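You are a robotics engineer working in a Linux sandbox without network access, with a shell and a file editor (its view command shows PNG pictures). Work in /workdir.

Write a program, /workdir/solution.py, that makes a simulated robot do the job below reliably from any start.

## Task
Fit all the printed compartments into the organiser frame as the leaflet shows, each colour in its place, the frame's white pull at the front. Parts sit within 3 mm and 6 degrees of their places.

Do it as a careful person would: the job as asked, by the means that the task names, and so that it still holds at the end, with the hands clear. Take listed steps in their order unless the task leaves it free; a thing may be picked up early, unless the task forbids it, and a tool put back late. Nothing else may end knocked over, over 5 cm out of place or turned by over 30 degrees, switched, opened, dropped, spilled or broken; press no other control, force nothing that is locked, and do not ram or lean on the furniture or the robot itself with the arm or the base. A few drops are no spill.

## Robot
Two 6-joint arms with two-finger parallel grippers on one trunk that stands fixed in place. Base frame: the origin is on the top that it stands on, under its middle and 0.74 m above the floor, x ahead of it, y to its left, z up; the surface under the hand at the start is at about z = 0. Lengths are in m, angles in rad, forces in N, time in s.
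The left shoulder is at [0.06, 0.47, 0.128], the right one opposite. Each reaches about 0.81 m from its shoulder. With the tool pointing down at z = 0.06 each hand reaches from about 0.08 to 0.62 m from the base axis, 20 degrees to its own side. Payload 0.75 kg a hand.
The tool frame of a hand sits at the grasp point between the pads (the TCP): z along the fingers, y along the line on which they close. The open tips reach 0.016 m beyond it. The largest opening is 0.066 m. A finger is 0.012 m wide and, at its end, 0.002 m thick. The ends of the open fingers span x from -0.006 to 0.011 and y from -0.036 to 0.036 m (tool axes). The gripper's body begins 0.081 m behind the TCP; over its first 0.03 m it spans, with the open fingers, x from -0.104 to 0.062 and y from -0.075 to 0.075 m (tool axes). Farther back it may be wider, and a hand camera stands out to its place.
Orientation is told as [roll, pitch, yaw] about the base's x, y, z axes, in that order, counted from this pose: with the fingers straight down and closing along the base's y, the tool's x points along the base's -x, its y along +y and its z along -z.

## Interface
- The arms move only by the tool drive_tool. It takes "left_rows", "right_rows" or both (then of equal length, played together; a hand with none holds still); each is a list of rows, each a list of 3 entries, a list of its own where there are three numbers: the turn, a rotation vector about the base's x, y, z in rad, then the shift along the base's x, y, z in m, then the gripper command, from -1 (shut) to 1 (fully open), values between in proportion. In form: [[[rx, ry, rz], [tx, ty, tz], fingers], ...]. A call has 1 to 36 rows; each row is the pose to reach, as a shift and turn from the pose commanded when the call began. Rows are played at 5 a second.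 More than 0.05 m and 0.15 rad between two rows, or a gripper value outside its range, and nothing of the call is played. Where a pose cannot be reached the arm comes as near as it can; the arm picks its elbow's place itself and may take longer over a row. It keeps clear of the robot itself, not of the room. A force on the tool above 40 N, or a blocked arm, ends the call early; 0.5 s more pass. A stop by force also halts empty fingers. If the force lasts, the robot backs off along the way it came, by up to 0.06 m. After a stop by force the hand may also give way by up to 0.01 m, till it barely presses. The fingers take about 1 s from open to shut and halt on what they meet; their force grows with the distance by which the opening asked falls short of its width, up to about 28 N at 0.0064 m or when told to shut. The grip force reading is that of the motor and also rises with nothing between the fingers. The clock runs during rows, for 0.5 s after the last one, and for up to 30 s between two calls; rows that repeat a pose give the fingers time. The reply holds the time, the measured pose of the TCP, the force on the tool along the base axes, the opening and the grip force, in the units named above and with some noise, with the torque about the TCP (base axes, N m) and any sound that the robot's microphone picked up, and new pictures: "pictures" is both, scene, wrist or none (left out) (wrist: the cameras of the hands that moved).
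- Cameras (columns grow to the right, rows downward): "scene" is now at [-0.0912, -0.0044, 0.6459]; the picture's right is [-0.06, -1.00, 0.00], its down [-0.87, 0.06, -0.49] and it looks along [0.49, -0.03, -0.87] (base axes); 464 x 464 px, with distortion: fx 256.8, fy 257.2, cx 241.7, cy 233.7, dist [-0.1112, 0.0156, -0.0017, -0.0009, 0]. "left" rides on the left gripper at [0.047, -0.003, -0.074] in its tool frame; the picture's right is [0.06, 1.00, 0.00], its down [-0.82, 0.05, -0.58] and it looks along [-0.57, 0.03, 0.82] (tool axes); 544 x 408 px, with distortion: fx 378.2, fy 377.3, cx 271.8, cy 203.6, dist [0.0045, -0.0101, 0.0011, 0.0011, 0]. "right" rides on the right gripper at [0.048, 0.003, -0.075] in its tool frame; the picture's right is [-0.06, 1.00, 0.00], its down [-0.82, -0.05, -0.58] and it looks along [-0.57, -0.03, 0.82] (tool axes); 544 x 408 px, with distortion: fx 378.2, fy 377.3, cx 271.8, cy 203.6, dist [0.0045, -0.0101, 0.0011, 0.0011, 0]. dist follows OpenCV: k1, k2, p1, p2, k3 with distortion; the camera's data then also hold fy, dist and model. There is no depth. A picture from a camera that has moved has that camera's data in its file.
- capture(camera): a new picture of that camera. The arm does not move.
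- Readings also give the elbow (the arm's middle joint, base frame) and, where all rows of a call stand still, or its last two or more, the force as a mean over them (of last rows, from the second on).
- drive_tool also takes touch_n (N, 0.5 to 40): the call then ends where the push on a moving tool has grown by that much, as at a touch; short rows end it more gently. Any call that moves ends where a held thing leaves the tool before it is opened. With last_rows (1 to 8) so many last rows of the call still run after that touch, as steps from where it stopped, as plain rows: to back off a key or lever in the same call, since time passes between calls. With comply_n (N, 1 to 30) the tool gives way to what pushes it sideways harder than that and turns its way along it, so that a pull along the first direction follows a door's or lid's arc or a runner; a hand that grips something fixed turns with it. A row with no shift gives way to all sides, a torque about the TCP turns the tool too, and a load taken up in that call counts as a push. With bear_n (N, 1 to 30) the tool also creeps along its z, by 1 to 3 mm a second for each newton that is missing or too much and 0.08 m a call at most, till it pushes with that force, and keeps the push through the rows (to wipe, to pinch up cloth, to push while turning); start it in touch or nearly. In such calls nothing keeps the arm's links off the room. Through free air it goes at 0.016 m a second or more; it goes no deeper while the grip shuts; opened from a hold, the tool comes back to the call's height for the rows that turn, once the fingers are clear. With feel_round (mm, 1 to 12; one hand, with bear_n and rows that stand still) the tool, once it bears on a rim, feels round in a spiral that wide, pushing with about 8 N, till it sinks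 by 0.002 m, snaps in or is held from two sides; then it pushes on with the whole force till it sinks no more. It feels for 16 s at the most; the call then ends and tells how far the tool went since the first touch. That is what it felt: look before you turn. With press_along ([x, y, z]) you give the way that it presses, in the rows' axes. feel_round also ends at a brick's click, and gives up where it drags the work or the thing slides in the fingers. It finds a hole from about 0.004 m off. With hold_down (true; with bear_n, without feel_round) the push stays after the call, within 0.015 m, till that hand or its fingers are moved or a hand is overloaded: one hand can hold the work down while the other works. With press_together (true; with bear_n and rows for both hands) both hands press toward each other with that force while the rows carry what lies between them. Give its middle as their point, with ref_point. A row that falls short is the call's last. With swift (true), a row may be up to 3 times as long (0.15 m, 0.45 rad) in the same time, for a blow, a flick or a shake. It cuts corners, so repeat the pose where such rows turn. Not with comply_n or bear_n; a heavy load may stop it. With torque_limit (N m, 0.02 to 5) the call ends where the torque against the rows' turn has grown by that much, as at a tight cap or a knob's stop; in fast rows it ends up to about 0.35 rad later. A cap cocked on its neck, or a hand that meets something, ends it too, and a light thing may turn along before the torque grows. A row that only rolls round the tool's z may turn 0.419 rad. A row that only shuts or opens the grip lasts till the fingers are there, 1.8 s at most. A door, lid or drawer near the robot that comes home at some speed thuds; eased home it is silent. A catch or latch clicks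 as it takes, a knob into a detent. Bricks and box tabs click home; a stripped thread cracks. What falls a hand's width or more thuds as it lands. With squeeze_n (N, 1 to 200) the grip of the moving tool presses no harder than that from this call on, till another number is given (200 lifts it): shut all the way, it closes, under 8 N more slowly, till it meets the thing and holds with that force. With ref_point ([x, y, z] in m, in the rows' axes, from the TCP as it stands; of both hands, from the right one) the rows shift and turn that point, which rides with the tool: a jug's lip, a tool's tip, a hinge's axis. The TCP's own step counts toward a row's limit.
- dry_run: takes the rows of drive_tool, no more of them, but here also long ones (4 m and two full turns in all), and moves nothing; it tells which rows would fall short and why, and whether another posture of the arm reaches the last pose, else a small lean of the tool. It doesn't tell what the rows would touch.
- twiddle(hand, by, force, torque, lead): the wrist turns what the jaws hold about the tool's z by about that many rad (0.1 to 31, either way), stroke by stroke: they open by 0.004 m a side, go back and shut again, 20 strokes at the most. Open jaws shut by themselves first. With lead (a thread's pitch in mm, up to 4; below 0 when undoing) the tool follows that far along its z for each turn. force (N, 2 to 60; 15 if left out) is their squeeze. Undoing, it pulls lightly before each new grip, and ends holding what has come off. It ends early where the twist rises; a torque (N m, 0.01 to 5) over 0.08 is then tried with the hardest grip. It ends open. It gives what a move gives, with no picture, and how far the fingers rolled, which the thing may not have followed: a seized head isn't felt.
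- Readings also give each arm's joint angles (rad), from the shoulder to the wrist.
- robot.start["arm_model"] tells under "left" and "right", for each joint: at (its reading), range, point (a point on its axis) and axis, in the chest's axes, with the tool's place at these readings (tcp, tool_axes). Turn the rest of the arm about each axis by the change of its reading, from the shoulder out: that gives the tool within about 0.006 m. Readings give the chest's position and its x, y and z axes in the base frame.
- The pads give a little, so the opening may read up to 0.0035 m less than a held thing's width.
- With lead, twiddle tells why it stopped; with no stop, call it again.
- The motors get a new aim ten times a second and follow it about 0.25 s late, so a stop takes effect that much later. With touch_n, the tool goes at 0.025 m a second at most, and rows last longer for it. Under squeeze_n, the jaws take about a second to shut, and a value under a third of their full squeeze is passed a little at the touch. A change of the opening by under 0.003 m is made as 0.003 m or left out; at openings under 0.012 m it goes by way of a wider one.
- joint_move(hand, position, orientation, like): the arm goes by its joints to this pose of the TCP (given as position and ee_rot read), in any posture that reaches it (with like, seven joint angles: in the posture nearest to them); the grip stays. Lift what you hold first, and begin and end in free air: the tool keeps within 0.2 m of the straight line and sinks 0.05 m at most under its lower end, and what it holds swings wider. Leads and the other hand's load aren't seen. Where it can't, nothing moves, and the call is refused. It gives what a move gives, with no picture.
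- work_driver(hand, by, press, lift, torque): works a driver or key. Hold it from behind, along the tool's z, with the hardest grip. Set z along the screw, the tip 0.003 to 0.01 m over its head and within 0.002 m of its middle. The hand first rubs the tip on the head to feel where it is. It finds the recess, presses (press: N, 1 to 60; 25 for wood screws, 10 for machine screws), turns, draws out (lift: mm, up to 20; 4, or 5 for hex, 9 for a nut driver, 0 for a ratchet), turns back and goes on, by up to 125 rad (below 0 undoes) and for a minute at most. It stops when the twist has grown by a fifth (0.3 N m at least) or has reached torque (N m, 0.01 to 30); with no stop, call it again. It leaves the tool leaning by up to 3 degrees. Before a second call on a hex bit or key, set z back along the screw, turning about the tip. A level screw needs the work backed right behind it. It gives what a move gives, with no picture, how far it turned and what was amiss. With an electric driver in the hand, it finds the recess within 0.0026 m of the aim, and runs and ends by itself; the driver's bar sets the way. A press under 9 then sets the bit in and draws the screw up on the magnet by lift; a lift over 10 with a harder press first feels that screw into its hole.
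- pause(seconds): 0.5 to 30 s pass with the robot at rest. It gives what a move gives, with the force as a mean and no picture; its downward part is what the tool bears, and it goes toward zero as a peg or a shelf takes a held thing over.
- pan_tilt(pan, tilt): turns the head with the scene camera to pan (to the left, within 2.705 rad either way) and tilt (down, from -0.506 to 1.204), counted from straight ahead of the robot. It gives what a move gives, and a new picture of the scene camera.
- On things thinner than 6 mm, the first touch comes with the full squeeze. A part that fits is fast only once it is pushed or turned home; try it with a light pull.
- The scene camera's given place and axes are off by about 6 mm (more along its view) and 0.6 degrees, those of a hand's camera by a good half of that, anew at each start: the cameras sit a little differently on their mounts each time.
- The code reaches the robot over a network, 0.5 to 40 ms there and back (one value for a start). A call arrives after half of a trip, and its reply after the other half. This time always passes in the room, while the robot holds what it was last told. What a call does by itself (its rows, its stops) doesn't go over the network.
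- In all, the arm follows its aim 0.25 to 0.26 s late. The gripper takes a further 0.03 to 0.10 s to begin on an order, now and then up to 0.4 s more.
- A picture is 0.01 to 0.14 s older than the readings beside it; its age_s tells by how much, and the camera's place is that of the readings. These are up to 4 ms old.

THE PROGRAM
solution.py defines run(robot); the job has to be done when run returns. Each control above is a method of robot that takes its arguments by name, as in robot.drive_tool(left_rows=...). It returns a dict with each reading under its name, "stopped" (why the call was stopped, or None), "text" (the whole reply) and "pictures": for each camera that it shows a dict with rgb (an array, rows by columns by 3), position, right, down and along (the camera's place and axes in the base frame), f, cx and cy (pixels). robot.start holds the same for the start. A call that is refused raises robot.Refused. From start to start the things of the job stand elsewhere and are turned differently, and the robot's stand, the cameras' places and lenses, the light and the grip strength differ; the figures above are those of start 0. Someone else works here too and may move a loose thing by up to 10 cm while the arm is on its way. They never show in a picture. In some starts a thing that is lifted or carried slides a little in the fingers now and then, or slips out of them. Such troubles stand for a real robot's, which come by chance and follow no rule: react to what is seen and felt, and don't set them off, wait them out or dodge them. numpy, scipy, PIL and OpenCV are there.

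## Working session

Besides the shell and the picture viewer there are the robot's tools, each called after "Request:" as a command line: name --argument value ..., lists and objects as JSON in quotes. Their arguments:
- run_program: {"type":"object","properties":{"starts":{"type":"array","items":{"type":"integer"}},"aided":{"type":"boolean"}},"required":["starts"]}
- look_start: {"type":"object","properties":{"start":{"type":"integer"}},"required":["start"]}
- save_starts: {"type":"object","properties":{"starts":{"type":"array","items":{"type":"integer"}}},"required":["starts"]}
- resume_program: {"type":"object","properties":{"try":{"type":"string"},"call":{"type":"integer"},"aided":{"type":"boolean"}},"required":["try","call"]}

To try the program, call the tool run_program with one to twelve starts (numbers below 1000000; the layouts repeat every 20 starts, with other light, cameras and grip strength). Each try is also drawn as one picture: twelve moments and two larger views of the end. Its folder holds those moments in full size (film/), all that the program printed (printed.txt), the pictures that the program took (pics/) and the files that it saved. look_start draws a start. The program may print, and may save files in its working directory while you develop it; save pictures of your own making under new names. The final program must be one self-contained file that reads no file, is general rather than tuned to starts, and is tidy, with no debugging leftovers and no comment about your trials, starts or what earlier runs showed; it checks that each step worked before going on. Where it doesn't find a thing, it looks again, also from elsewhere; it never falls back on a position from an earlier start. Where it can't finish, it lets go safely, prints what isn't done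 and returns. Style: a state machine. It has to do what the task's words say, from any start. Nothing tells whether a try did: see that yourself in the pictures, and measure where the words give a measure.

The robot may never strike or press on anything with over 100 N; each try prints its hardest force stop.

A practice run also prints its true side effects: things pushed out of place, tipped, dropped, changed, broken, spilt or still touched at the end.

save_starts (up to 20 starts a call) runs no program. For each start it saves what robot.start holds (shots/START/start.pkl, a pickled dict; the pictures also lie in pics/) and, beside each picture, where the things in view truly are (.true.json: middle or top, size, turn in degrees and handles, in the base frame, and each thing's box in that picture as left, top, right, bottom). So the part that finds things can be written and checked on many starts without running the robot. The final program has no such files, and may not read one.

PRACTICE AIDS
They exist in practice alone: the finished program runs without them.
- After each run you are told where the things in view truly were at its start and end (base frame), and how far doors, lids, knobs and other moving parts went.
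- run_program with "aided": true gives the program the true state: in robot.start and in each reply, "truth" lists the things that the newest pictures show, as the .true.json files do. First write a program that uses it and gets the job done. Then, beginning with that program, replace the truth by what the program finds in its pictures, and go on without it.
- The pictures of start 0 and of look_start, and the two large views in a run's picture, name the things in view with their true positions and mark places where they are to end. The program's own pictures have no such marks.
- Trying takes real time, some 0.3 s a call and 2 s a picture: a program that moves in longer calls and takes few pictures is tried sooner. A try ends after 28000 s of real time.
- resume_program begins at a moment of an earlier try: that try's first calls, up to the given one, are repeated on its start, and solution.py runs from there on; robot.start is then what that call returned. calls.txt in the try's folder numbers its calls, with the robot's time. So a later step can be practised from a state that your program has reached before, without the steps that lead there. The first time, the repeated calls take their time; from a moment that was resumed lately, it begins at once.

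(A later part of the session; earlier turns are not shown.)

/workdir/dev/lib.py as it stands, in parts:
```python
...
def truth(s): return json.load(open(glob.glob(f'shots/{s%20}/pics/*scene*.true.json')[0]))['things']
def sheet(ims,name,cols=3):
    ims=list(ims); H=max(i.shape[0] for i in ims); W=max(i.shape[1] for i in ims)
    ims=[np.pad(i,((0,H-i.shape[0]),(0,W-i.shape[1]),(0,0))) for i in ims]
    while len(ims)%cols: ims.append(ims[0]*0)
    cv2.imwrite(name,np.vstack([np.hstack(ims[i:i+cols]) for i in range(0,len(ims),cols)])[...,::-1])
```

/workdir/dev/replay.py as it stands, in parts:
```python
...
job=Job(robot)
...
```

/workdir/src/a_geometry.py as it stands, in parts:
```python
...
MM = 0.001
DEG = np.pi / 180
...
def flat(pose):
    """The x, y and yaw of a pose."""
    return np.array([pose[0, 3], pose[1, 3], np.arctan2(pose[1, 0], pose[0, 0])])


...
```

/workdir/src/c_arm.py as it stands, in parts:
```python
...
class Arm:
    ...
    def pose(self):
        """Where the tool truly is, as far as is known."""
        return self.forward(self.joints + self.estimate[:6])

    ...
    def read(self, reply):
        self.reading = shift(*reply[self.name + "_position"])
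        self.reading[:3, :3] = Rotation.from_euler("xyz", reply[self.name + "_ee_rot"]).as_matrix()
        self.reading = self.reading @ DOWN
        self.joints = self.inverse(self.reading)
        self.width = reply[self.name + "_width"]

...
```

```bash
cd /workdir; cat src/f_job.py; cat dev/build.sh dev/tail.py dev/lib.py dev/replay.py
```

```text
# --------------------------------------------------------------------------------------- job

PARK = (0.27, 0.46, 0.2)
TRAVEL_HEIGHT = 0.10  # of an empty hand
HEAD_POSES = ((0.0, 1.0), (0.25, 0.9), (-0.25, 0.9), (0.0, 1.15))
MAX_SETBACKS = 40
MAX_SLIDES = 8


def corner_miss(part, offset):
    """The farthest that a corner of the part is off its seat, sideways and upwards."""
    miss = apply(offset, part.corners) - part.corners
    return norm(miss[:, :2], axis=1).max(), miss[:, 2].max()


class Job:
    """The state machine. Each state is a method that returns the next state."""

    def __init__(self, robot):
        self.robot = robot
        self.arms = [Arm(robot, name) for name in ("left", "right")]
        self.scene = Scene()
        self.arm = self.part = self.grasp = None
        self.held = None  # the pose of the held part in the tool frame
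        self.seen = None  # the pose of the part, as the hand last saw it
        self.setbacks = self.slides = 0

    def run(self):
        state = self.survey
        while state:
            try:
                state = state()
            except (Setback, self.robot.Refused) as setback:
                print(f"{state.__name__}: {setback}")
                self.setbacks += 1
                state = self.survey if self.setbacks < MAX_SETBACKS else None

    # Moving about

    def lifted(self, arm):
        """The hand's pose, raised till neither it nor its load can touch anything."""
        height = TRAVEL_HEIGHT - arm.pose[2, 3]
        if self.held is not None and arm is self.arm:
            height = CARRY_LEVEL - apply(arm.pose @ self.held, self.part.corners)[:, 2].min()
        return [raised(arm.pose, height)] if height > 10 * MM else []

    def park(self, arm):
        place = shift(*np.multiply(PARK, (1, arm.side, 1)))
        if norm(arm.pose[:3, 3] - place[:3, 3]) > 0.04:
            arm.move(*self.lifted(arm), place @ DOWN)

    def travel(self, arm, pose, look=False):
        for other in self.arms:
            if other is not arm:
                self.park(other)
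        return arm.move(*self.lifted(arm), pose, look=look)

    def holding(self):
        if self.held is not None and abs(self.arm.width - 2 * PART_HALF) > 6 * MM:
            self.held = None
        return self.held is not None

    def check_grip(self):
        if not self.holding():
            raise Setback(f"the {self.part.colour} part has left the fingers")

    # Seeing

    def frame_pose(self, arm):
        return self.scene.frame.pose if arm.bias is None else arm.bias @ self.scene.frame.pose

    def slot_pose(self):
        return self.frame_pose(self.arm) @ self.part.slot @ self.grasp.symmetry

    def fit_frame(self, arm, picture, pose, blockers=Boxes()):
        """Finds the frame near that pose in a hand's picture."""
        pivot = shift(*arm.pose[:3, 3])
        for sigma in (sigmas(0.8, 2.5), sigmas(1.5, 6)):
            fit = picture.fit(*self.scene.frame_model(pose), pivot, sigma, blockers)
            seen = fit.motion @ pose
            if fit.good() and self.scene.frame_agrees(picture, seen, blockers):
                return seen, fit
        raise Setback("the frame is not where it was")

    def take_in(self, arm, frame, fit):
        """Keeps a sight of the frame, and learns from it of the arm's errors."""
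        if fit.complete():
            frame = arm.learn(self.scene.frame, frame, 0.0)
        arm.bias = frame @ inv(self.scene.frame.pose)

    def sight_frame(self, arm):
        """Looks at the whole frame with an empty hand."""
        scene, pose = self.scene, self.frame_pose(arm)
        heading = np.arctan2(*(pose[:2, 3] - arm.shoulder[:2])[::-1])
        view = viewpoint(arm, pose[:3, 3], 0.27, heading, scene.surroundings())
        picture = self.travel(arm, view, look=True)
        pose, _ = picture.search(scene.frame_likeness(picture), scene.frame.body + scene.contents(),
                                 pose, 25 * MM, 8 * DEG)
        self.take_in(arm, *self.fit_frame(arm, picture, pose))
        arm.neutral = picture.neutral
        return picture

    def fit_part(self, picture, pose, pivot, *spreads, blockers=Boxes()):
        """Finds the part near that pose, trying one spread after the other."""
        for sigma in spreads:
            fit = picture.fit(edges_at(pose, self.part.edges), self.part.walls.at(pose), pivot,
                              sigma, blockers)
            if fit.good(0.55):
                return fit.motion @ pose, fit
        raise Setback(f"the {self.part.colour} part is not where it was")

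    def sight_part(self, picture, pose, sigma):
        """Finds the loose part in the hand's picture."""
        self.seen, fit = self.fit_part(picture, pose, pose @ shift(z=PART_HEIGHT), sigma, 2 * sigma)
        if fit.complete():
            self.seen = self.arm.learn(self.part, self.seen, self.part.pose[2, 3])

    def sight_slot(self, picture):
        """Finds the held part and the frame in the hand's picture. Returns the part's offset."""
        arm = self.arm
        self.check_grip()
        frame = self.frame_pose(arm)
        pose, _ = self.fit_part(picture, arm.pose @ self.held, arm.pose @ shift(*PAD),
                                sigmas((1, 2, 1), (2, 1, 2)), sigmas((3, 10, 3), (7, 2, 7)),
                                blockers=self.scene.frame_model(frame)[1])
        self.held = inv(arm.pose) @ pose
        self.take_in(arm, *self.fit_frame(arm, picture, frame, self.part.walls.at(pose)))
        return inv(self.slot_pose()) @ arm.pose @ self.held

    def over_slot(self, height):
        """The tool's pose that has the held part so high above its seat."""
        return self.slot_pose() @ shift(z=height) @ inv(self.held)

    def plan(self, arm, pose):
        """The arm's best grasp of the part at that pose."""
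        scene, frame = self.scene, self.frame_pose(arm)
        tray = (scene.frame.walls + scene.contents()).at(frame)
        nearby = scene.surroundings(self.part).at(shift(*(pose - self.part.pose)[:3, 3]))
        return plan_grasp(arm, self.part, pose, frame @ self.part.slot, nearby + tray,
                          tray + scene.leaflet)

    # States

    def survey(self):
        """Parks both arms and finds everything with the head camera."""
        for arm in sorted(self.arms, key=lambda arm: arm is not self.arm):
            if not (arm is self.arm and self.holding()) and arm.opening < PINCH_OPENING:
                arm.set_fingers(RELEASE_OPENING if arm.width > PINCH_OPENING else PINCH_OPENING)
            self.park(arm)
        for arm in self.arms:
            if not (arm is self.arm and self.holding()):
                if arm.opening < FULL_OPENING:
                    arm.set_fingers(FULL_OPENING)
                if not arm.calibrated:
                    arm.calibrate()
        hidden = [points for arm in self.arms for points in arm.outlines()]
        held = self.part if self.holding() else None
        if held:
            hidden.append(apply(self.arm.pose @ self.held, held.corners))
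        for pan, nod in HEAD_POSES:
            shot = self.robot.pan_tilt(pan=pan, tilt=nod)["pictures"]["scene"]
            picture = Picture(shot, camera_pose(shot), hidden, self.scene.neutral)
            if self.scene.update(picture, held) and all(p.pose is not None for p in self.scene.loose()):
                return self.carry if held else self.choose
        raise Setback("not all things are in sight")

    def choose(self):
        """Picks the next part in the leaflet's order and the arm for it."""
        if not self.scene.loose():
            return self.inspect
        x, _, yaw = flat(self.scene.frame.pose) - FRAME_HOME
        if self.slides < MAX_SLIDES and (abs(wrap(yaw)) > 10 * DEG or (x > 0.04 and not self.slides)):
            return self.slide_frame
        self.part = self.scene.loose()[0]
        grasps = [grasp for arm in self.arms if (grasp := self.plan(arm, self.part.pose))]
        if not grasps:
            if self.slides < MAX_SLIDES:
                return self.slide_frame
            raise Setback(f"no hand can take the {self.part.colour} part to its place")
        self.grasp = min(grasps, key=lambda grasp: grasp.cost)
        self.arm = self.grasp.arm
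        if self.arm.bias is None:
            self.sight_frame(self.arm)
        return self.approach

    def slide_frame(self):
        """Pinches the frame's wall and slides it within reach of both arms, pull to the front."""
        scene = self.scene
        self.slides += 1
        way = plan_slide(scene.frame, scene.surroundings())
        arm, grip, count = plan_pinch(self.arms, way, scene.contents() + scene.frame.pull,
                                      scene.surroundings())
        if arm is None:
            raise Setback("no hand can slide the frame")
        self.arm = arm
        self.sight_frame(arm)
        arm.opening = PINCH_OPENING
        for height in (70 * MM, 35 * MM):
            picture = self.travel(arm, raised(self.frame_pose(arm) @ grip, height), look=True) \
                if height > 50 * MM else arm.move(raised(self.frame_pose(arm) @ grip, height), look=True)
            self.take_in(arm, *self.fit_frame(arm, picture, self.frame_pose(arm)))
        pinch = self.frame_pose(arm) @ grip
        arm.move(pinch, stride=10 * MM, free=False)
        if (arm.pose - pinch)[2, 3] > 7 * MM:
            raise Setback("the fingers did not get down over the frame's wall")
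        arm.set_fingers(0.0)
        if not 2 * MM < arm.width < 9 * MM:
            raise Setback("the fingers missed the frame's wall")
        bias = planar(*flat(pinch @ inv(grip))) @ inv(way[0])
        arm.move(*(bias @ place @ grip for place in way[1:count]), free=False)
        arm.set_fingers(PINCH_OPENING)
        return self.survey

    def approach(self):
        """Looks at the part from above, settles the grasp and brings the open fingers over it."""
        arm, part = self.arm, self.part
        heading = flat(part.pose @ self.grasp.grip @ DOWN)[2]
        view = viewpoint(arm, (part.pose @ shift(z=PART_HEIGHT))[:3, 3], 0.2, heading,
                         self.scene.surroundings())
        arm.opening = FULL_OPENING
        picture = self.travel(arm, view, look=True)
        pose, match = picture.search(picture.likeness(part.colour), part.core, part.pose, 25 * MM,
                                     np.pi / len(part.symmetries))
        if match < 0.4:
            raise Setback(f"the {part.colour} part is not where it was")
        self.sight_part(picture, pose, sigmas((1.5, 1.5, 3), (2.5, 2.5, 4)))
        self.grasp = self.plan(arm, self.seen)
        if self.grasp is None:
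            raise Setback(f"the {arm.name} hand finds no grip on the {part.colour} part")
        arm.opening = self.grasp.opening
        return self.grip

    def grip(self):
        """Goes down around the part and shuts the fingers."""
        arm, part, grip = self.arm, self.part, self.grasp.grip
        above = raised(self.seen @ grip, GRIP_DEPTH + 15 * MM)
        picture = arm.move(raised(above, 25 * MM), above, look=True)
        self.sight_part(picture, self.seen, sigmas(1.5, 3))
        if norm((arm.pose - self.seen @ grip)[:2, 3]) > 2.5 * MM:
            arm.move(raised(self.seen @ grip, GRIP_DEPTH + 6 * MM), stride=10 * MM)
        arm.move(self.seen @ grip, stride=10 * MM, free=False)
        if (arm.pose - self.seen @ grip)[2, 3] > 6 * MM:
            raise Setback(f"the fingers did not get down around the {part.colour} part")
        arm.set_fingers(0.0)
        miss = to_twist(inv(self.seen @ grip) @ arm.pose) * (0, 1, 0, 1, 0, 1)
        self.held = inv(grip @ from_twist(miss))
        self.check_grip()
        return self.carry

    def carry(self):
        """Takes the part over its place."""
        self.sight_slot(self.travel(self.arm, self.over_slot(CARRY_LEVEL - FRAME_FLOOR), look=True))
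        return self.insert

    def insert(self):
        """Lines the part up just above the rims and lowers it as far as the fingers can go."""
        arm, part = self.arm, self.part
        offset = self.sight_slot(arm.move(self.over_slot(PART_HEIGHT + 12 * MM), stride=12 * MM,
                                          look=True))
        print("  hover", to_twist(offset) / sigmas(1, 1))
        arm.settle(self.over_slot(PART_HEIGHT + 4 * MM))
        tray = (self.scene.frame.walls + self.scene.contents()).at(self.frame_pose(arm))
        stop = release_height(self.slot_pose(), inv(self.held), tray)
        halfway = max(stop + 6 * MM, 22 * MM)
        arm.move(self.over_slot(halfway), stride=6 * MM, free=False)
        if (arm.pose - self.over_slot(halfway))[2, 3] > 7 * MM:
            raise Setback(f"the {part.colour} part has caught on a rim")
        offset = self.sight_slot(arm.move(self.over_slot(stop), stride=6 * MM, free=False, look=True))
        print("  low", round(stop / MM), to_twist(offset) / sigmas(1, 1))
        if corner_miss(part, offset)[0] > 5 * MM or offset[2, 3] > stop + 7 * MM:
            raise Setback(f"the {part.colour} part does not go into its place")
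        return self.release

    def release(self):
        """Lets go, rises and checks that the part has sunk into its seat."""
        arm, part = self.arm, self.part
        arm.set_fingers(RELEASE_OPENING)
        self.held = None
        picture = arm.move(raised(arm.pose, 20 * MM), raised(arm.pose, TRAVEL_HEIGHT - arm.pose[2, 3]),
                           stride=15 * MM, look=True)
        slot, frame = self.slot_pose(), self.frame_pose(arm)
        pose, _ = self.fit_part(picture, slot, slot @ shift(z=PART_HEIGHT), sigmas(1.5, 3),
                                sigmas(6, 8), blockers=self.scene.frame_model(frame)[1])
        pose = inv(arm.pose) @ pose
        self.take_in(arm, *self.fit_frame(arm, picture, frame, part.walls.at(arm.pose @ pose)))
        offset = inv(self.slot_pose()) @ arm.pose @ pose
        print(part.colour, arm.name, "seat", to_twist(offset) / sigmas(1, 1))
        part.seated = True
        return self.choose

    def inspect(self):
        """Checks the filled frame from above and takes the hands clear."""
        for arm in self.arms:
            self.park(arm)


def run(robot):
    np.set_printoptions(precision=1, suppress=True, linewidth=200)
    Job(robot).run()
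#!/bin/bash
cd /workdir && cat src/[a-z]_*.py dev/tail.py > solution.py && python -m pyflakes solution.py 2>/dev/null; python -c "import ast;ast.parse(open('solution.py').read())"


# ---- DEV LOGGING
import pickle as _pickle, traceback as _tb, time as _time
class _Logged:
    def __init__(self, robot):
        self._r = robot; self.start = robot.start; self.Refused = robot.Refused; self.log = [("start", {}, self._pack(robot.start))]
    def _pack(self, rep):
        rep = dict(rep)
        rep["pictures"] = {k: {**v, "rgb": cv2.imencode(".png", v["rgb"])[1]} for k, v in (rep.get("pictures") or {}).items()}
        return rep
    def __getattr__(self, name):
        def call(**kw):
            rep = getattr(self._r, name)(**kw)
            self.log.append((name, kw, self._pack(rep)))
            return rep
        return call
_run = run
def run(robot):
    r = _Logged(robot); t = _time.time()
    try:
        _run(r)
    except Exception:
        print(_tb.format_exc())
    finally:
        _pickle.dump(r.log, open("log.pkl", "wb"))
        print("real %.0f s" % (_time.time() - t))
import pickle,sys,time,json,glob,types
def load_src(pat='src/[a-z]_*.py'):
    for f in sorted(glob.glob(pat)): exec(compile(open(f).read(),f,'exec'),globals())
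load_src()
np.set_printoptions(linewidth=200,suppress=True,precision=1)
def load(run):
    L=pickle.load(open(f'runs/{run}/log.pkl','rb'))
    for _,_,r in L:
        for v in r['pictures'].values(): v['rgb']=cv2.imdecode(v['rgb'],1)
    return L
def truth(s): return json.load(open(glob.glob(f'shots/{s%20}/pics/*scene*.true.json')[0]))['things']
def sheet(ims,name,cols=3):
    ims=list(ims); H=max(i.shape[0] for i in ims); W=max(i.shape[1] for i in ims)
    ims=[np.pad(i,((0,H-i.shape[0]),(0,W-i.shape[1]),(0,0))) for i in ims]
    while len(ims)%cols: ims.append(ims[0]*0)
    cv2.imwrite(name,np.vstack([np.hstack(ims[i:i+cols]) for i in range(0,len(ims),cols)])[...,::-1])
# usage: replay.py RUN [last_call] [calls to draw, comma separated]
exec(open('dev/lib.py').read())
run_name=sys.argv[1]; last=int(sys.argv[2]) if len(sys.argv)>2 else 10**6
draw=[int(x) for x in sys.argv[3].split(',')] if len(sys.argv)>3 and sys.argv[3] else []
first=int(sys.argv[4]) if len(sys.argv)>4 else 0
L=load(run_name)
class End(Exception): pass
class Fake:
    class Refused(Exception): pass
    def __init__(s): s.start=L[0][2]; s.k=0
    def __getattr__(s,name):
        def call(**kw):
            s.k+=1
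            if s.k>=len(L) or s.k>last: raise End('end')
            n,k0,r=L[s.k]
            if n!=name or {k for k in kw if 'rows' in k}!={k for k in k0 if 'rows' in k} or kw.get('pictures')!=k0.get('pictures'): raise End(f'diverged at {s.k}: {name} vs {n}')
            return r
        return call
robot=Fake(); shown={}
_fit=Picture.fit; _search=Picture.search; _move=Arm.move; _print=print
def print(*a,**k):
    if robot.k>=first: _print(*a,**k)
def canvas(p):
    if robot.k not in shown:
        im=(255*(p.shot['rgb']/255.)**.8*(.65+.35*p.clear[...,None])).astype('u1'); z=816/im.shape[1]
        im=cv2.resize(im,None,fx=z,fy=z,interpolation=cv2.INTER_CUBIC); cv2.putText(im,str(robot.k),(5,25),0,.9,(255,0,0),2); shown[robot.k]=im
    return shown[robot.k],816/p.clear.shape[1]
def fit(p,edges,solids,pivot,sigma,blockers=Boxes(),**kw):
    f=_fit(p,edges,solids,pivot,sigma,blockers,**kw)
    print(f'   [{robot.k}] fit {sys._getframe(1).f_code.co_name} n{len(edges)} sup {f.support:.2f} cnt {f.count:.0f}',to_twist(inv(pivot)@f.motion@pivot)/sigmas(1,1),'spread %.2f %.2f'%((f.spread[:3]/DEG).max(),(f.spread[3:]/MM).max()))
    if robot.k in draw:
        im,z=canvas(p); seen=p.visible(edges_at(f.motion,edges),solids.at(f.motion)+blockers)
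        if len(seen):
            px=p.project(seen[:,:3]); n=(p.project(seen[:,:3]+1e-4*seen[:,3:6])-px)[:,::-1]*(1,-1); n/=norm(n,axis=1)[:,None]
            n*=np.sign(((p.project(seen[:,:3]+1e-4*seen[:,6:9])-px)*n).sum(1))[:,None]
            a,w=p.crossings(seen,px,n,4); ok=w[:,8]*np.exp(-.5*(a[:,8]/.8)**2)>.4
            for u,o in zip(px,ok): cv2.circle(im,tuple(int(x) for x in np.round((u+.5)*z-.5)),2 if not o else 1,(0,255,0) if o else (255,0,255),-1)
    return f
def search(p,score,body,guess,reach,sweep):
    pose,m=_search(p,score,body,guess,reach,sweep)
    if p.clear.shape[1]>500 or robot.k in draw: print(f'   [{robot.k}] search {m:.2f}',(flat(pose)-flat(guess))/(MM,MM,DEG))
    if robot.k in draw:
        im,z=canvas(p)
        for P in body.at(pose).corners(): cv2.polylines(im,[np.round(p.project(P[[1,3,7,5]])*z).astype('i4')],True,(0,200,255),1)
    return pose,m
def move(a,*poses,**kw):
    r=_move(a,*poses,**kw); e=to_twist(a.pose@inv(poses[-1])); e[3:]=(a.pose-poses[-1])[:3,3]
    print(f'[{robot.k}] {sys._getframe(1).f_code.co_name} {a.name[0]} at',np.round(a.pose[:3,3]*1000),'err',e/sigmas(1,1),'w%.1f'%(a.width*1000)); return r
Picture.fit=fit; Picture.search=search; Arm.move=move
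job=Job(robot)
try: job.run()
except End as e: _print(e)
_print([a.estimate[:6]/DEG for a in job.arms],[a.neutral*100 for a in job.arms if a.neutral is not None])
if shown: sheet(shown.values(),'dev/a.png',2)
```

```bash
cd /workdir; python dev/replay.py 009_start1 33 20,32 0 2>&1 | tail -60
```

```text
[1] park l at [268. 462. 206.] err [-0.5 -0.3  0.2 -1.6  1.7  5.5] w66.0
[2] park r at [ 268. -460.  206.] err [ 0.5  0.2  0.1 -1.6 -0.5  5.6] w66.0
   [3] fit calibrate n126 sup 0.87 cnt 99 [ 0.  -0.  -0.   2.8 -0.5 -4.7] spread 0.05 0.08
   [4] fit calibrate n126 sup 0.77 cnt 95 [ 0.  -0.  -0.  -1.5  1.9  5.5] spread 0.05 0.10
   [5] fit update n1456 sup 0.92 cnt 423 [-0.   0.  -1.5 -3.3  3.  -0. ] spread 0.15 0.78
   [5] fit find_boards n374 sup 0.75 cnt 218 [ 0.  -0.  -0.3 -5.7 -4.6  0. ] spread 0.15 0.82
   [5] fit find_boards n374 sup 0.89 cnt 278 [-0.  -0.  -0.  -8.3  2.6  0. ] spread 0.12 0.71
[6] travel l at [313. 164. 147.] err [ 0.8  0.9 -0.3 -2.3  0.3 -7.3] w66.0
   [6] search 0.73 [ 7.8 -4.7 -4. ]
   [6] fit fit_frame n1456 sup 0.61 cnt 215 [  1.1  -1.6   1.8  -8.1 -11.8  -0.5] spread 0.14 0.42
[7] travel l at [468.  69.  96.] err [-0.1  1.6  0.3  3.   1.4 -5.3] w24.3
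   [7] fit fit_frame n1456 sup 0.98 cnt 91 [ 0.9 -0.8  0.8 -2.3 -3.4 -1.8] spread 0.23 0.43
[8] slide_frame l at [458.  61.  64.] err [-0.3 -0.1 -0.6 -2.1 -2.2 -1.4] w24.3
   [8] fit fit_frame n1456 sup 0.97 cnt 116 [ 0.2 -0.3 -0.  -0.7 -0.7  0.2] spread 0.23 0.39
[9] slide_frame l at [458.  62.  33.] err [ 0.1 -0.1  0.3 -0.6  1.4  1.7] w24.3
[11] slide_frame l at [345.  29.  32.] err [ 0.6 -0.2  0.6  3.   6.   1.4] w4.7
[13] park l at [270. 461. 214.] err [ 1.3 -0.1  0.2 -0.2  0.5 14.4] w23.8
   [15] fit update n1456 sup 0.85 cnt 501 [-0.   0.   0.7 -2.3  7.5  0. ] spread 0.12 0.72
[16] travel r at [229. -34. 145.] err [-0.2  0.4  0.2  0.9 -0.5 -9.9] w66.0
   [16] search 0.73 [ -4.7 -25.4   3. ]
   [16] fit fit_frame n1456 sup 0.87 cnt 333 [-1.1  0.2 -0.6  3.9  8.  -0.5] spread 0.11 0.28
[17] travel r at [ 505. -283.  135.] err [ 0.9  1.7 -0.6 -0.8 -0.7  2.2] w66.0
   [17] search 0.87 [-9.5  0.  -1. ]
   [17] fit fit_part n308 sup 0.84 cnt 184 [ 0.  -0.5 -0.5 -7.1  0.   8.3] spread 0.70 0.27
[18] grip r at [ 495. -230.   76.] err [-0.4 -0.5  0.3 -0.9  1.2 -1. ] w66.0
   [18] fit fit_part n308 sup 0.97 cnt 153 [ 0.3  0.2 -0.2 -0.2 -2.2  0.3] spread 0.44 0.16
[19] grip r at [ 499. -232.   68.] err [ 0.2  0.1 -0.1  1.4 -0.9 -1. ] w66.0
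[20] grip r at [ 496. -233.   49.] err [ 0.1 -0.  -0.1 -1.4 -1.3 -1.1] w66.0
[22] travel r at [329.  -1. 116.] err [-1.1 -0.2  0.2 -2.6  1.2 -2.5] w42.8
   [22] fit fit_part n308 sup 0.92 cnt 129 [ 0.1  0.  -0.2  0.4 -0.2  0. ] spread 0.31 0.10
   [22] fit fit_frame n1456 sup 0.59 cnt 35 [-0.6  0.7  0.1 -1.8 -3.7  1.5] spread 0.59 1.72
[23] insert r at [332.  -7.  95.] err [ 0.2  0.  -0.2  2.7 -2.2 -2.9] w42.8
   [23] fit fit_part n308 sup 0.93 cnt 131 [ 0.1  0.  -0.   0.  -0.  -0. ] spread 0.30 0.10
   [23] fit fit_frame n1456 sup 0.59 cnt 33 [ 0.1  0.2  0.1 -0.4 -0.1 -1. ] spread 0.53 1.46
  hover [-0.3 -0.  -0.3 -2.2 -3.1 48.1]
[24] settle r at [328.  -6.  91.] err [ 0.2  0.2  0.  -1.  -0.1  1.6] w42.8
[25] settle r at [330.  -5.  92.] err [ 0.2 -0.5  0.1  1.6  0.8  2.4] w42.8
[26] settle r at [328.  -7.  86.] err [-0.7  0.4  0.1 -1.1 -1.5 -3.6] w42.8
[27] insert r at [328.  -5.  70.] err [ 0.4 -0.  -0.5 -0.4  0.8  1.2] w42.8
[28] insert r at [327.  -5.  50.] err [ 0.5 -0.1 -0.5 -0.8  0.5  2.4] w42.8
   [28] fit fit_part n308 sup 0.93 cnt 131 [ 0.   0.   0.   0.  -0.  -0.1] spread 0.30 0.10
   [28] fit fit_frame n1456 sup 0.68 cnt 86 [ 0.7 -0.7 -0.3  3.2  0.3 -1.5] spread 0.28 0.31
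  low 0 [ 0.6  0.2 -0.2  0.2  4.3  3.9]
[30] release r at [326.  -5. 101.] err [ 0.3  0.  -0.1 -1.   1.5  1.5] w53.7
   [30] fit fit_part n308 sup 0.90 cnt 140 [ 4.2 -0.1 -0.3  0.1  1.9  1.5] spread 0.58 0.27
   [30] fit fit_frame n1456 sup 0.58 cnt 113 [ 0.1 -0.2 -0.2 -0.7 -0.5 -0.2] spread 0.24 0.42
teal right seat [ 4.4  0.1 -0.1  0.5  4.2  1.8]
[31] park r at [ 270. -459.  212.] err [-1.3 -0.9  0.   0.1  1.4 12.4] w53.7
[32] travel l at [408. 460. 129.] err [ 0.1  0.2 -0.  -0.4 -1.6 -4.4] w66.0
   [32] search 0.46 [-12.5 -34.1 119. ]
   [32] fit fit_part n308 sup 0.16 cnt 31 [-0.5 -1.3  1.9  0.2  2.3 -1.3] spread 0.53 0.51
   [32] fit fit_part n308 sup 0.16 cnt 29 [ 1.  -0.3 -2.1  0.3 -5.2  0.7] spread 0.57 0.52
approach: the orange part is not where it was
[33] park l at [271. 461. 204.] err [ 0.  -0.6  0.3  0.7  0.6  3.9] w66.0
end
[array([-0.1, -0.1, -0.1, -2.9,  0.4,  1. ]), array([-0. , -0.2,  0.1,  0.1, -0.8,  1.6])] [array([-3.6, -1.1], dtype=float32), array([3.3, 0. ], dtype=float32)]
```

View /workdir/dev/a.png

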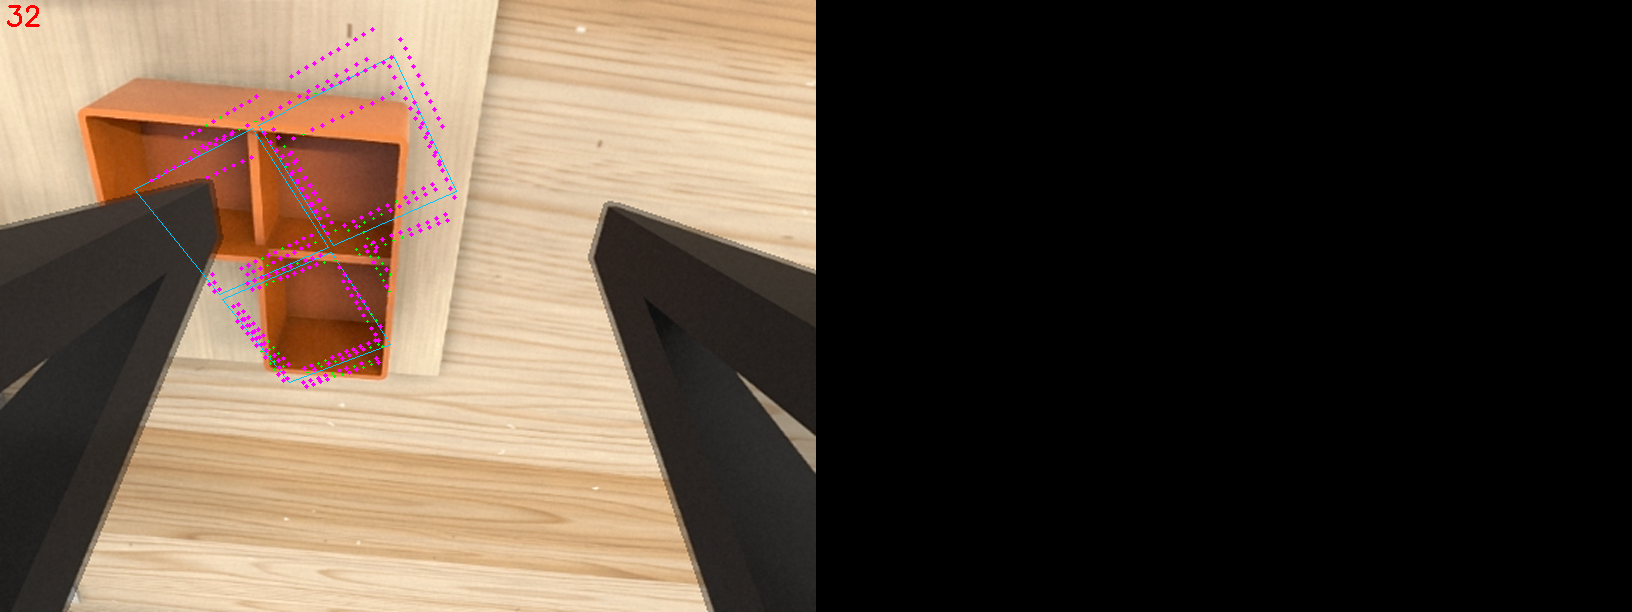

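```bash
cd /workdir; ls runs/009_start1; cat > dev/q1.py <<'E'
import sys
sys.argv=['x','009_start1','33','5,15','100']
exec(open('dev/replay.py').read())
for t in truth(1): _print(t.get('name'), {k:np.round(np.array(v)*(1000 if k!='turn' else 1)) for k,v in t.items() if k in('middle','turn','size')})
for p in job.scene.parts: _print(p.colour, flat(p.pose)/(MM,MM,DEG), p.pose[2,3])
_print(truth(1)[1])
E
python dev/q1.py; ls runs/009_start1/*.json runs/009_start1/*.txt
```

```text
calls.txt
film
film.png
log.pkl
pics
printed.txt
solution.py
end
[array([-0.1, -0.1, -0.1, -2.9,  0.4,  1. ]), array([-0. , -0.2,  0.1,  0.1, -0.8,  1.6])] [array([-3.6, -1.1], dtype=float32), array([3.3, 0. ], dtype=float32)]
organiser frame {'size': array([236., 203.,  28.])}
corner compartment {'size': array([89., 89., 38.])}
long compartment {'size': array([134.,  44.,  38.])}
square compartment {'size': array([44., 44., 38.])}
double compartment {'size': array([44., 89., 38.])}
double compartment {'size': array([89., 44., 38.])}
double compartment {'size': array([44., 89., 38.])}
square compartment {'size': array([44., 44., 38.])}
square compartment {'size': array([44., 44., 38.])}
corner compartment {'size': array([89., 89., 38.])}
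square compartment {'size': array([44., 44., 38.])}
square compartment {'size': array([44., 44., 38.])}
parts board {'size': array([260., 300.,   9.])}
parts board {'size': array([260., 300.,   9.])}
leaflet {'size': array([420., 193., 265.])}
teal [ 505.2 -226.6   91. ] 0.0
orange [463.9 463.3   2. ] 0.0
blue [ 405.4 -165.5   -8. ] 0.0
red [487.5 309.9 -81. ] 0.0
yellow [284.1 464.3   8. ] 0.0
purple [ 282.7 -235.    41. ] 0.0
green [367.7 305.1  14. ] 0.0
white [293.4 321.5   5. ] 0.0
pink [367.4 417.   19. ] 0.0
yellow [ 295.8 -128.8    1. ] 0.0
grey [ 387.8 -290.9  -94. ] 0.0
{'name': 'corner compartment', 'centre': [0.458, 0.425, 0.028], 'size': [0.089, 0.089, 0.038], 'yaw': 3.0, 'tilt': 0, 'foot_top_z': [0.009, 0.047], 'box': [135, 181, 164, 207]}
runs/009_start1/calls.txt
runs/009_start1/printed.txtls: cannot access 'runs/009_start1/*.json': No such file or directory
```

View /workdir/dev/a.png

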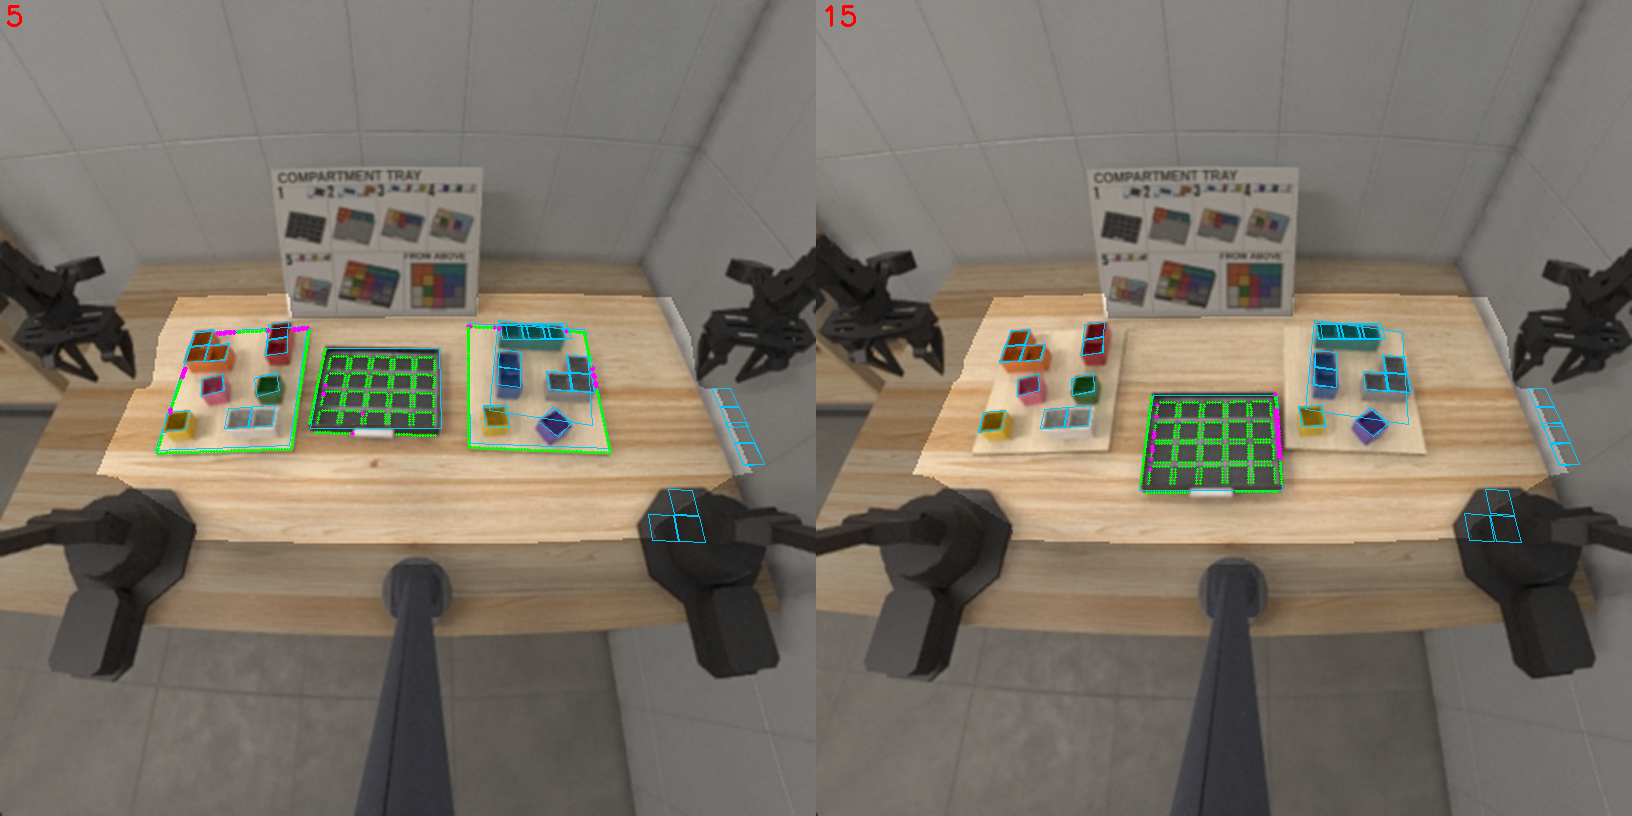

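```bash
cd /workdir; ls shots | tr '\n' ' '; ls shots/0/pics; cat > dev/q2.py <<'E'
exec(open('dev/lib.py').read())
ims=[]
for s in range(0,20):
    im=cv2.imread(glob.glob(f'shots/{s}/pics/*left.png')[0])[...,::-1]
    c=im[20:220,150:400]
    c=(255*(c/255.)**.7).astype('u1')
    c=cv2.resize(c,None,fx=1.5,fy=1.5,interpolation=cv2.INTER_CUBIC); cv2.putText(c,str(s),(5,25),0,.9,(255,0,0),2)
    ims.append(c)
sheet(ims,'dev/a.png',5)
E
python dev/q2.py
```

```text
0 1 10 11 12 13 14 15 16 17 18 19 2 3 4 5 6 7 8 9 000_left.json
000_left.png
000_left.true.json
000_right.json
000_right.png
000_right.true.json
000_scene.json
000_scene.png
000_scene.true.json
```

View /workdir/dev/a.png

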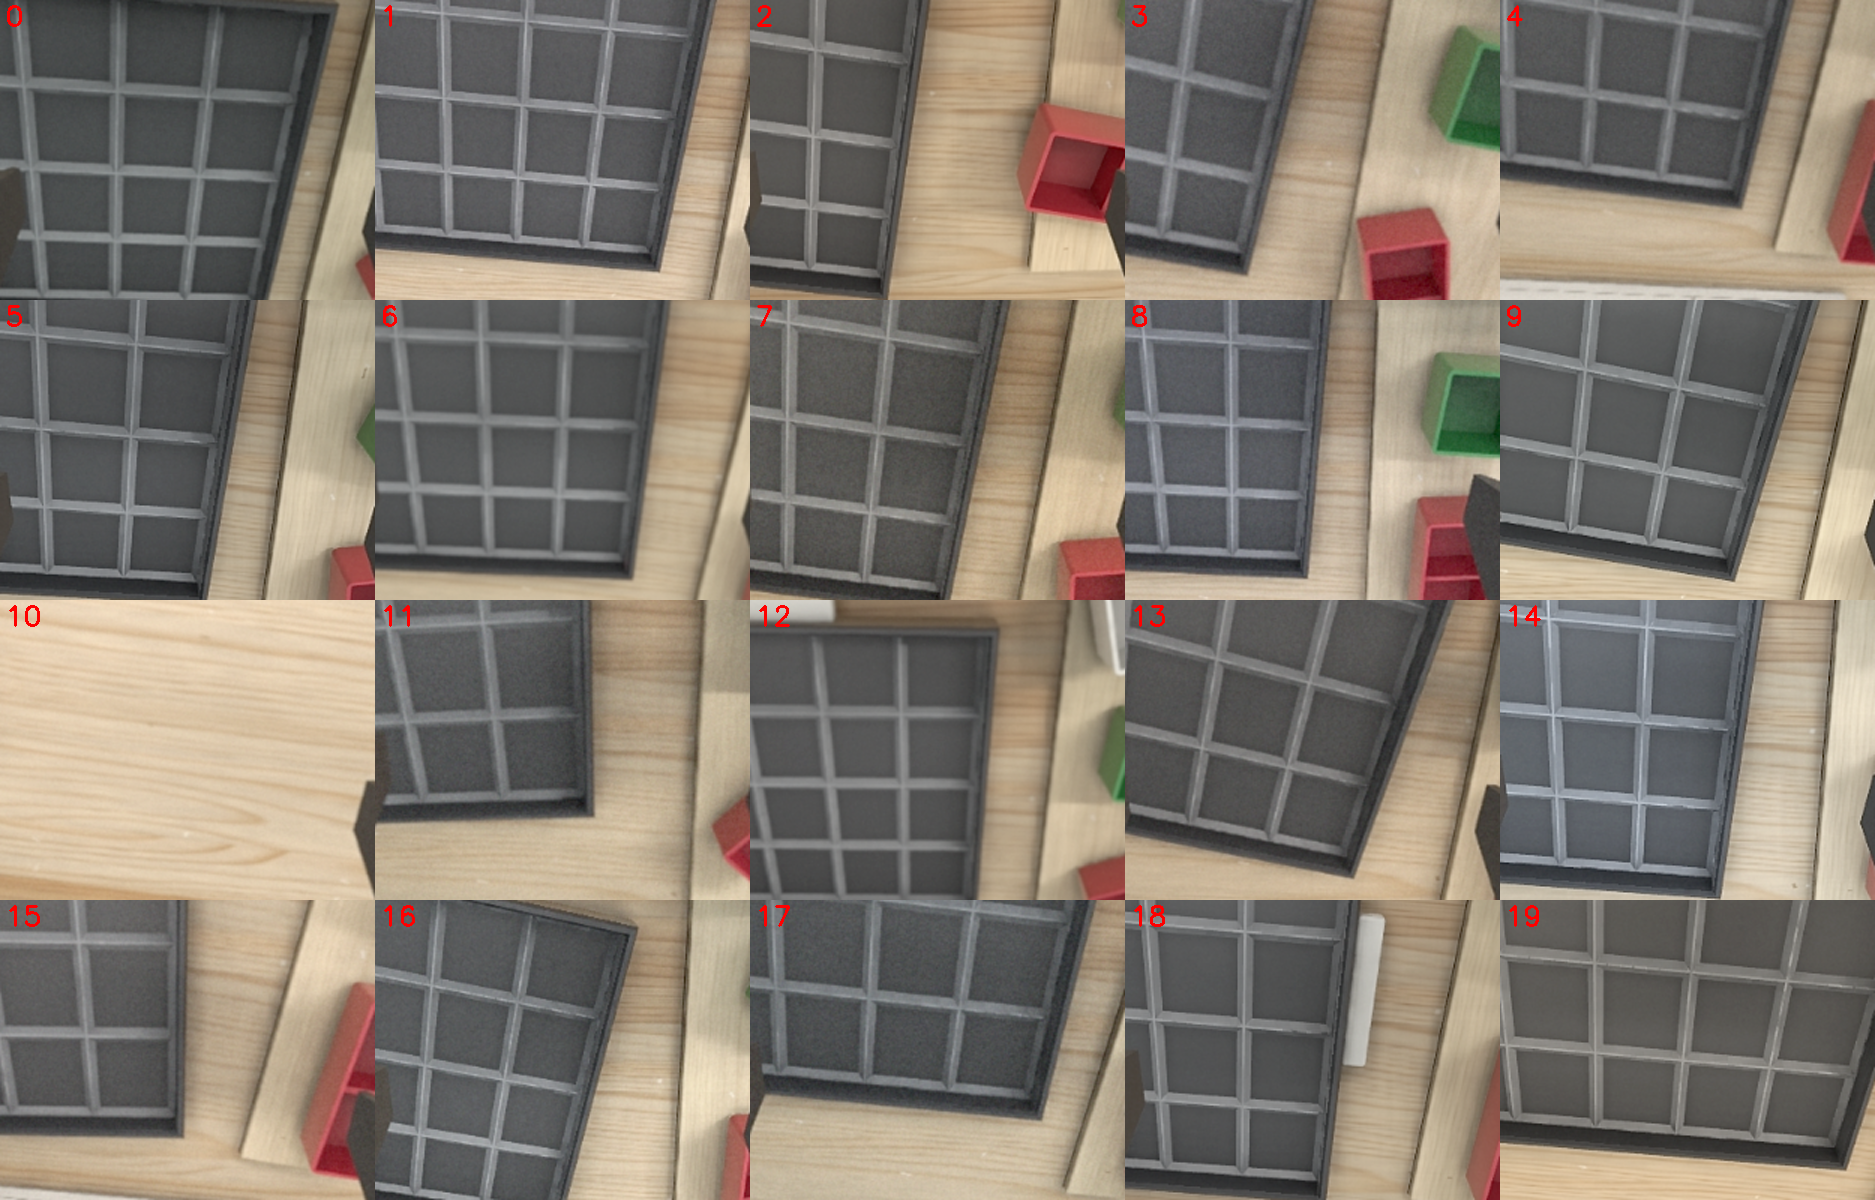

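```bash
cd /workdir; python dev/replay.py 009_start1 31 16,22,23,28 100 2>&1 | tail -3
```

```text
end
[array([-0.1, -0.1, -0.1, -2.9,  0.4,  1. ]), array([-0. , -0.2,  0.1,  0.1, -0.8,  1.6])] [array([-3.6, -1.1], dtype=float32), array([3.3, 0. ], dtype=float32)]
```

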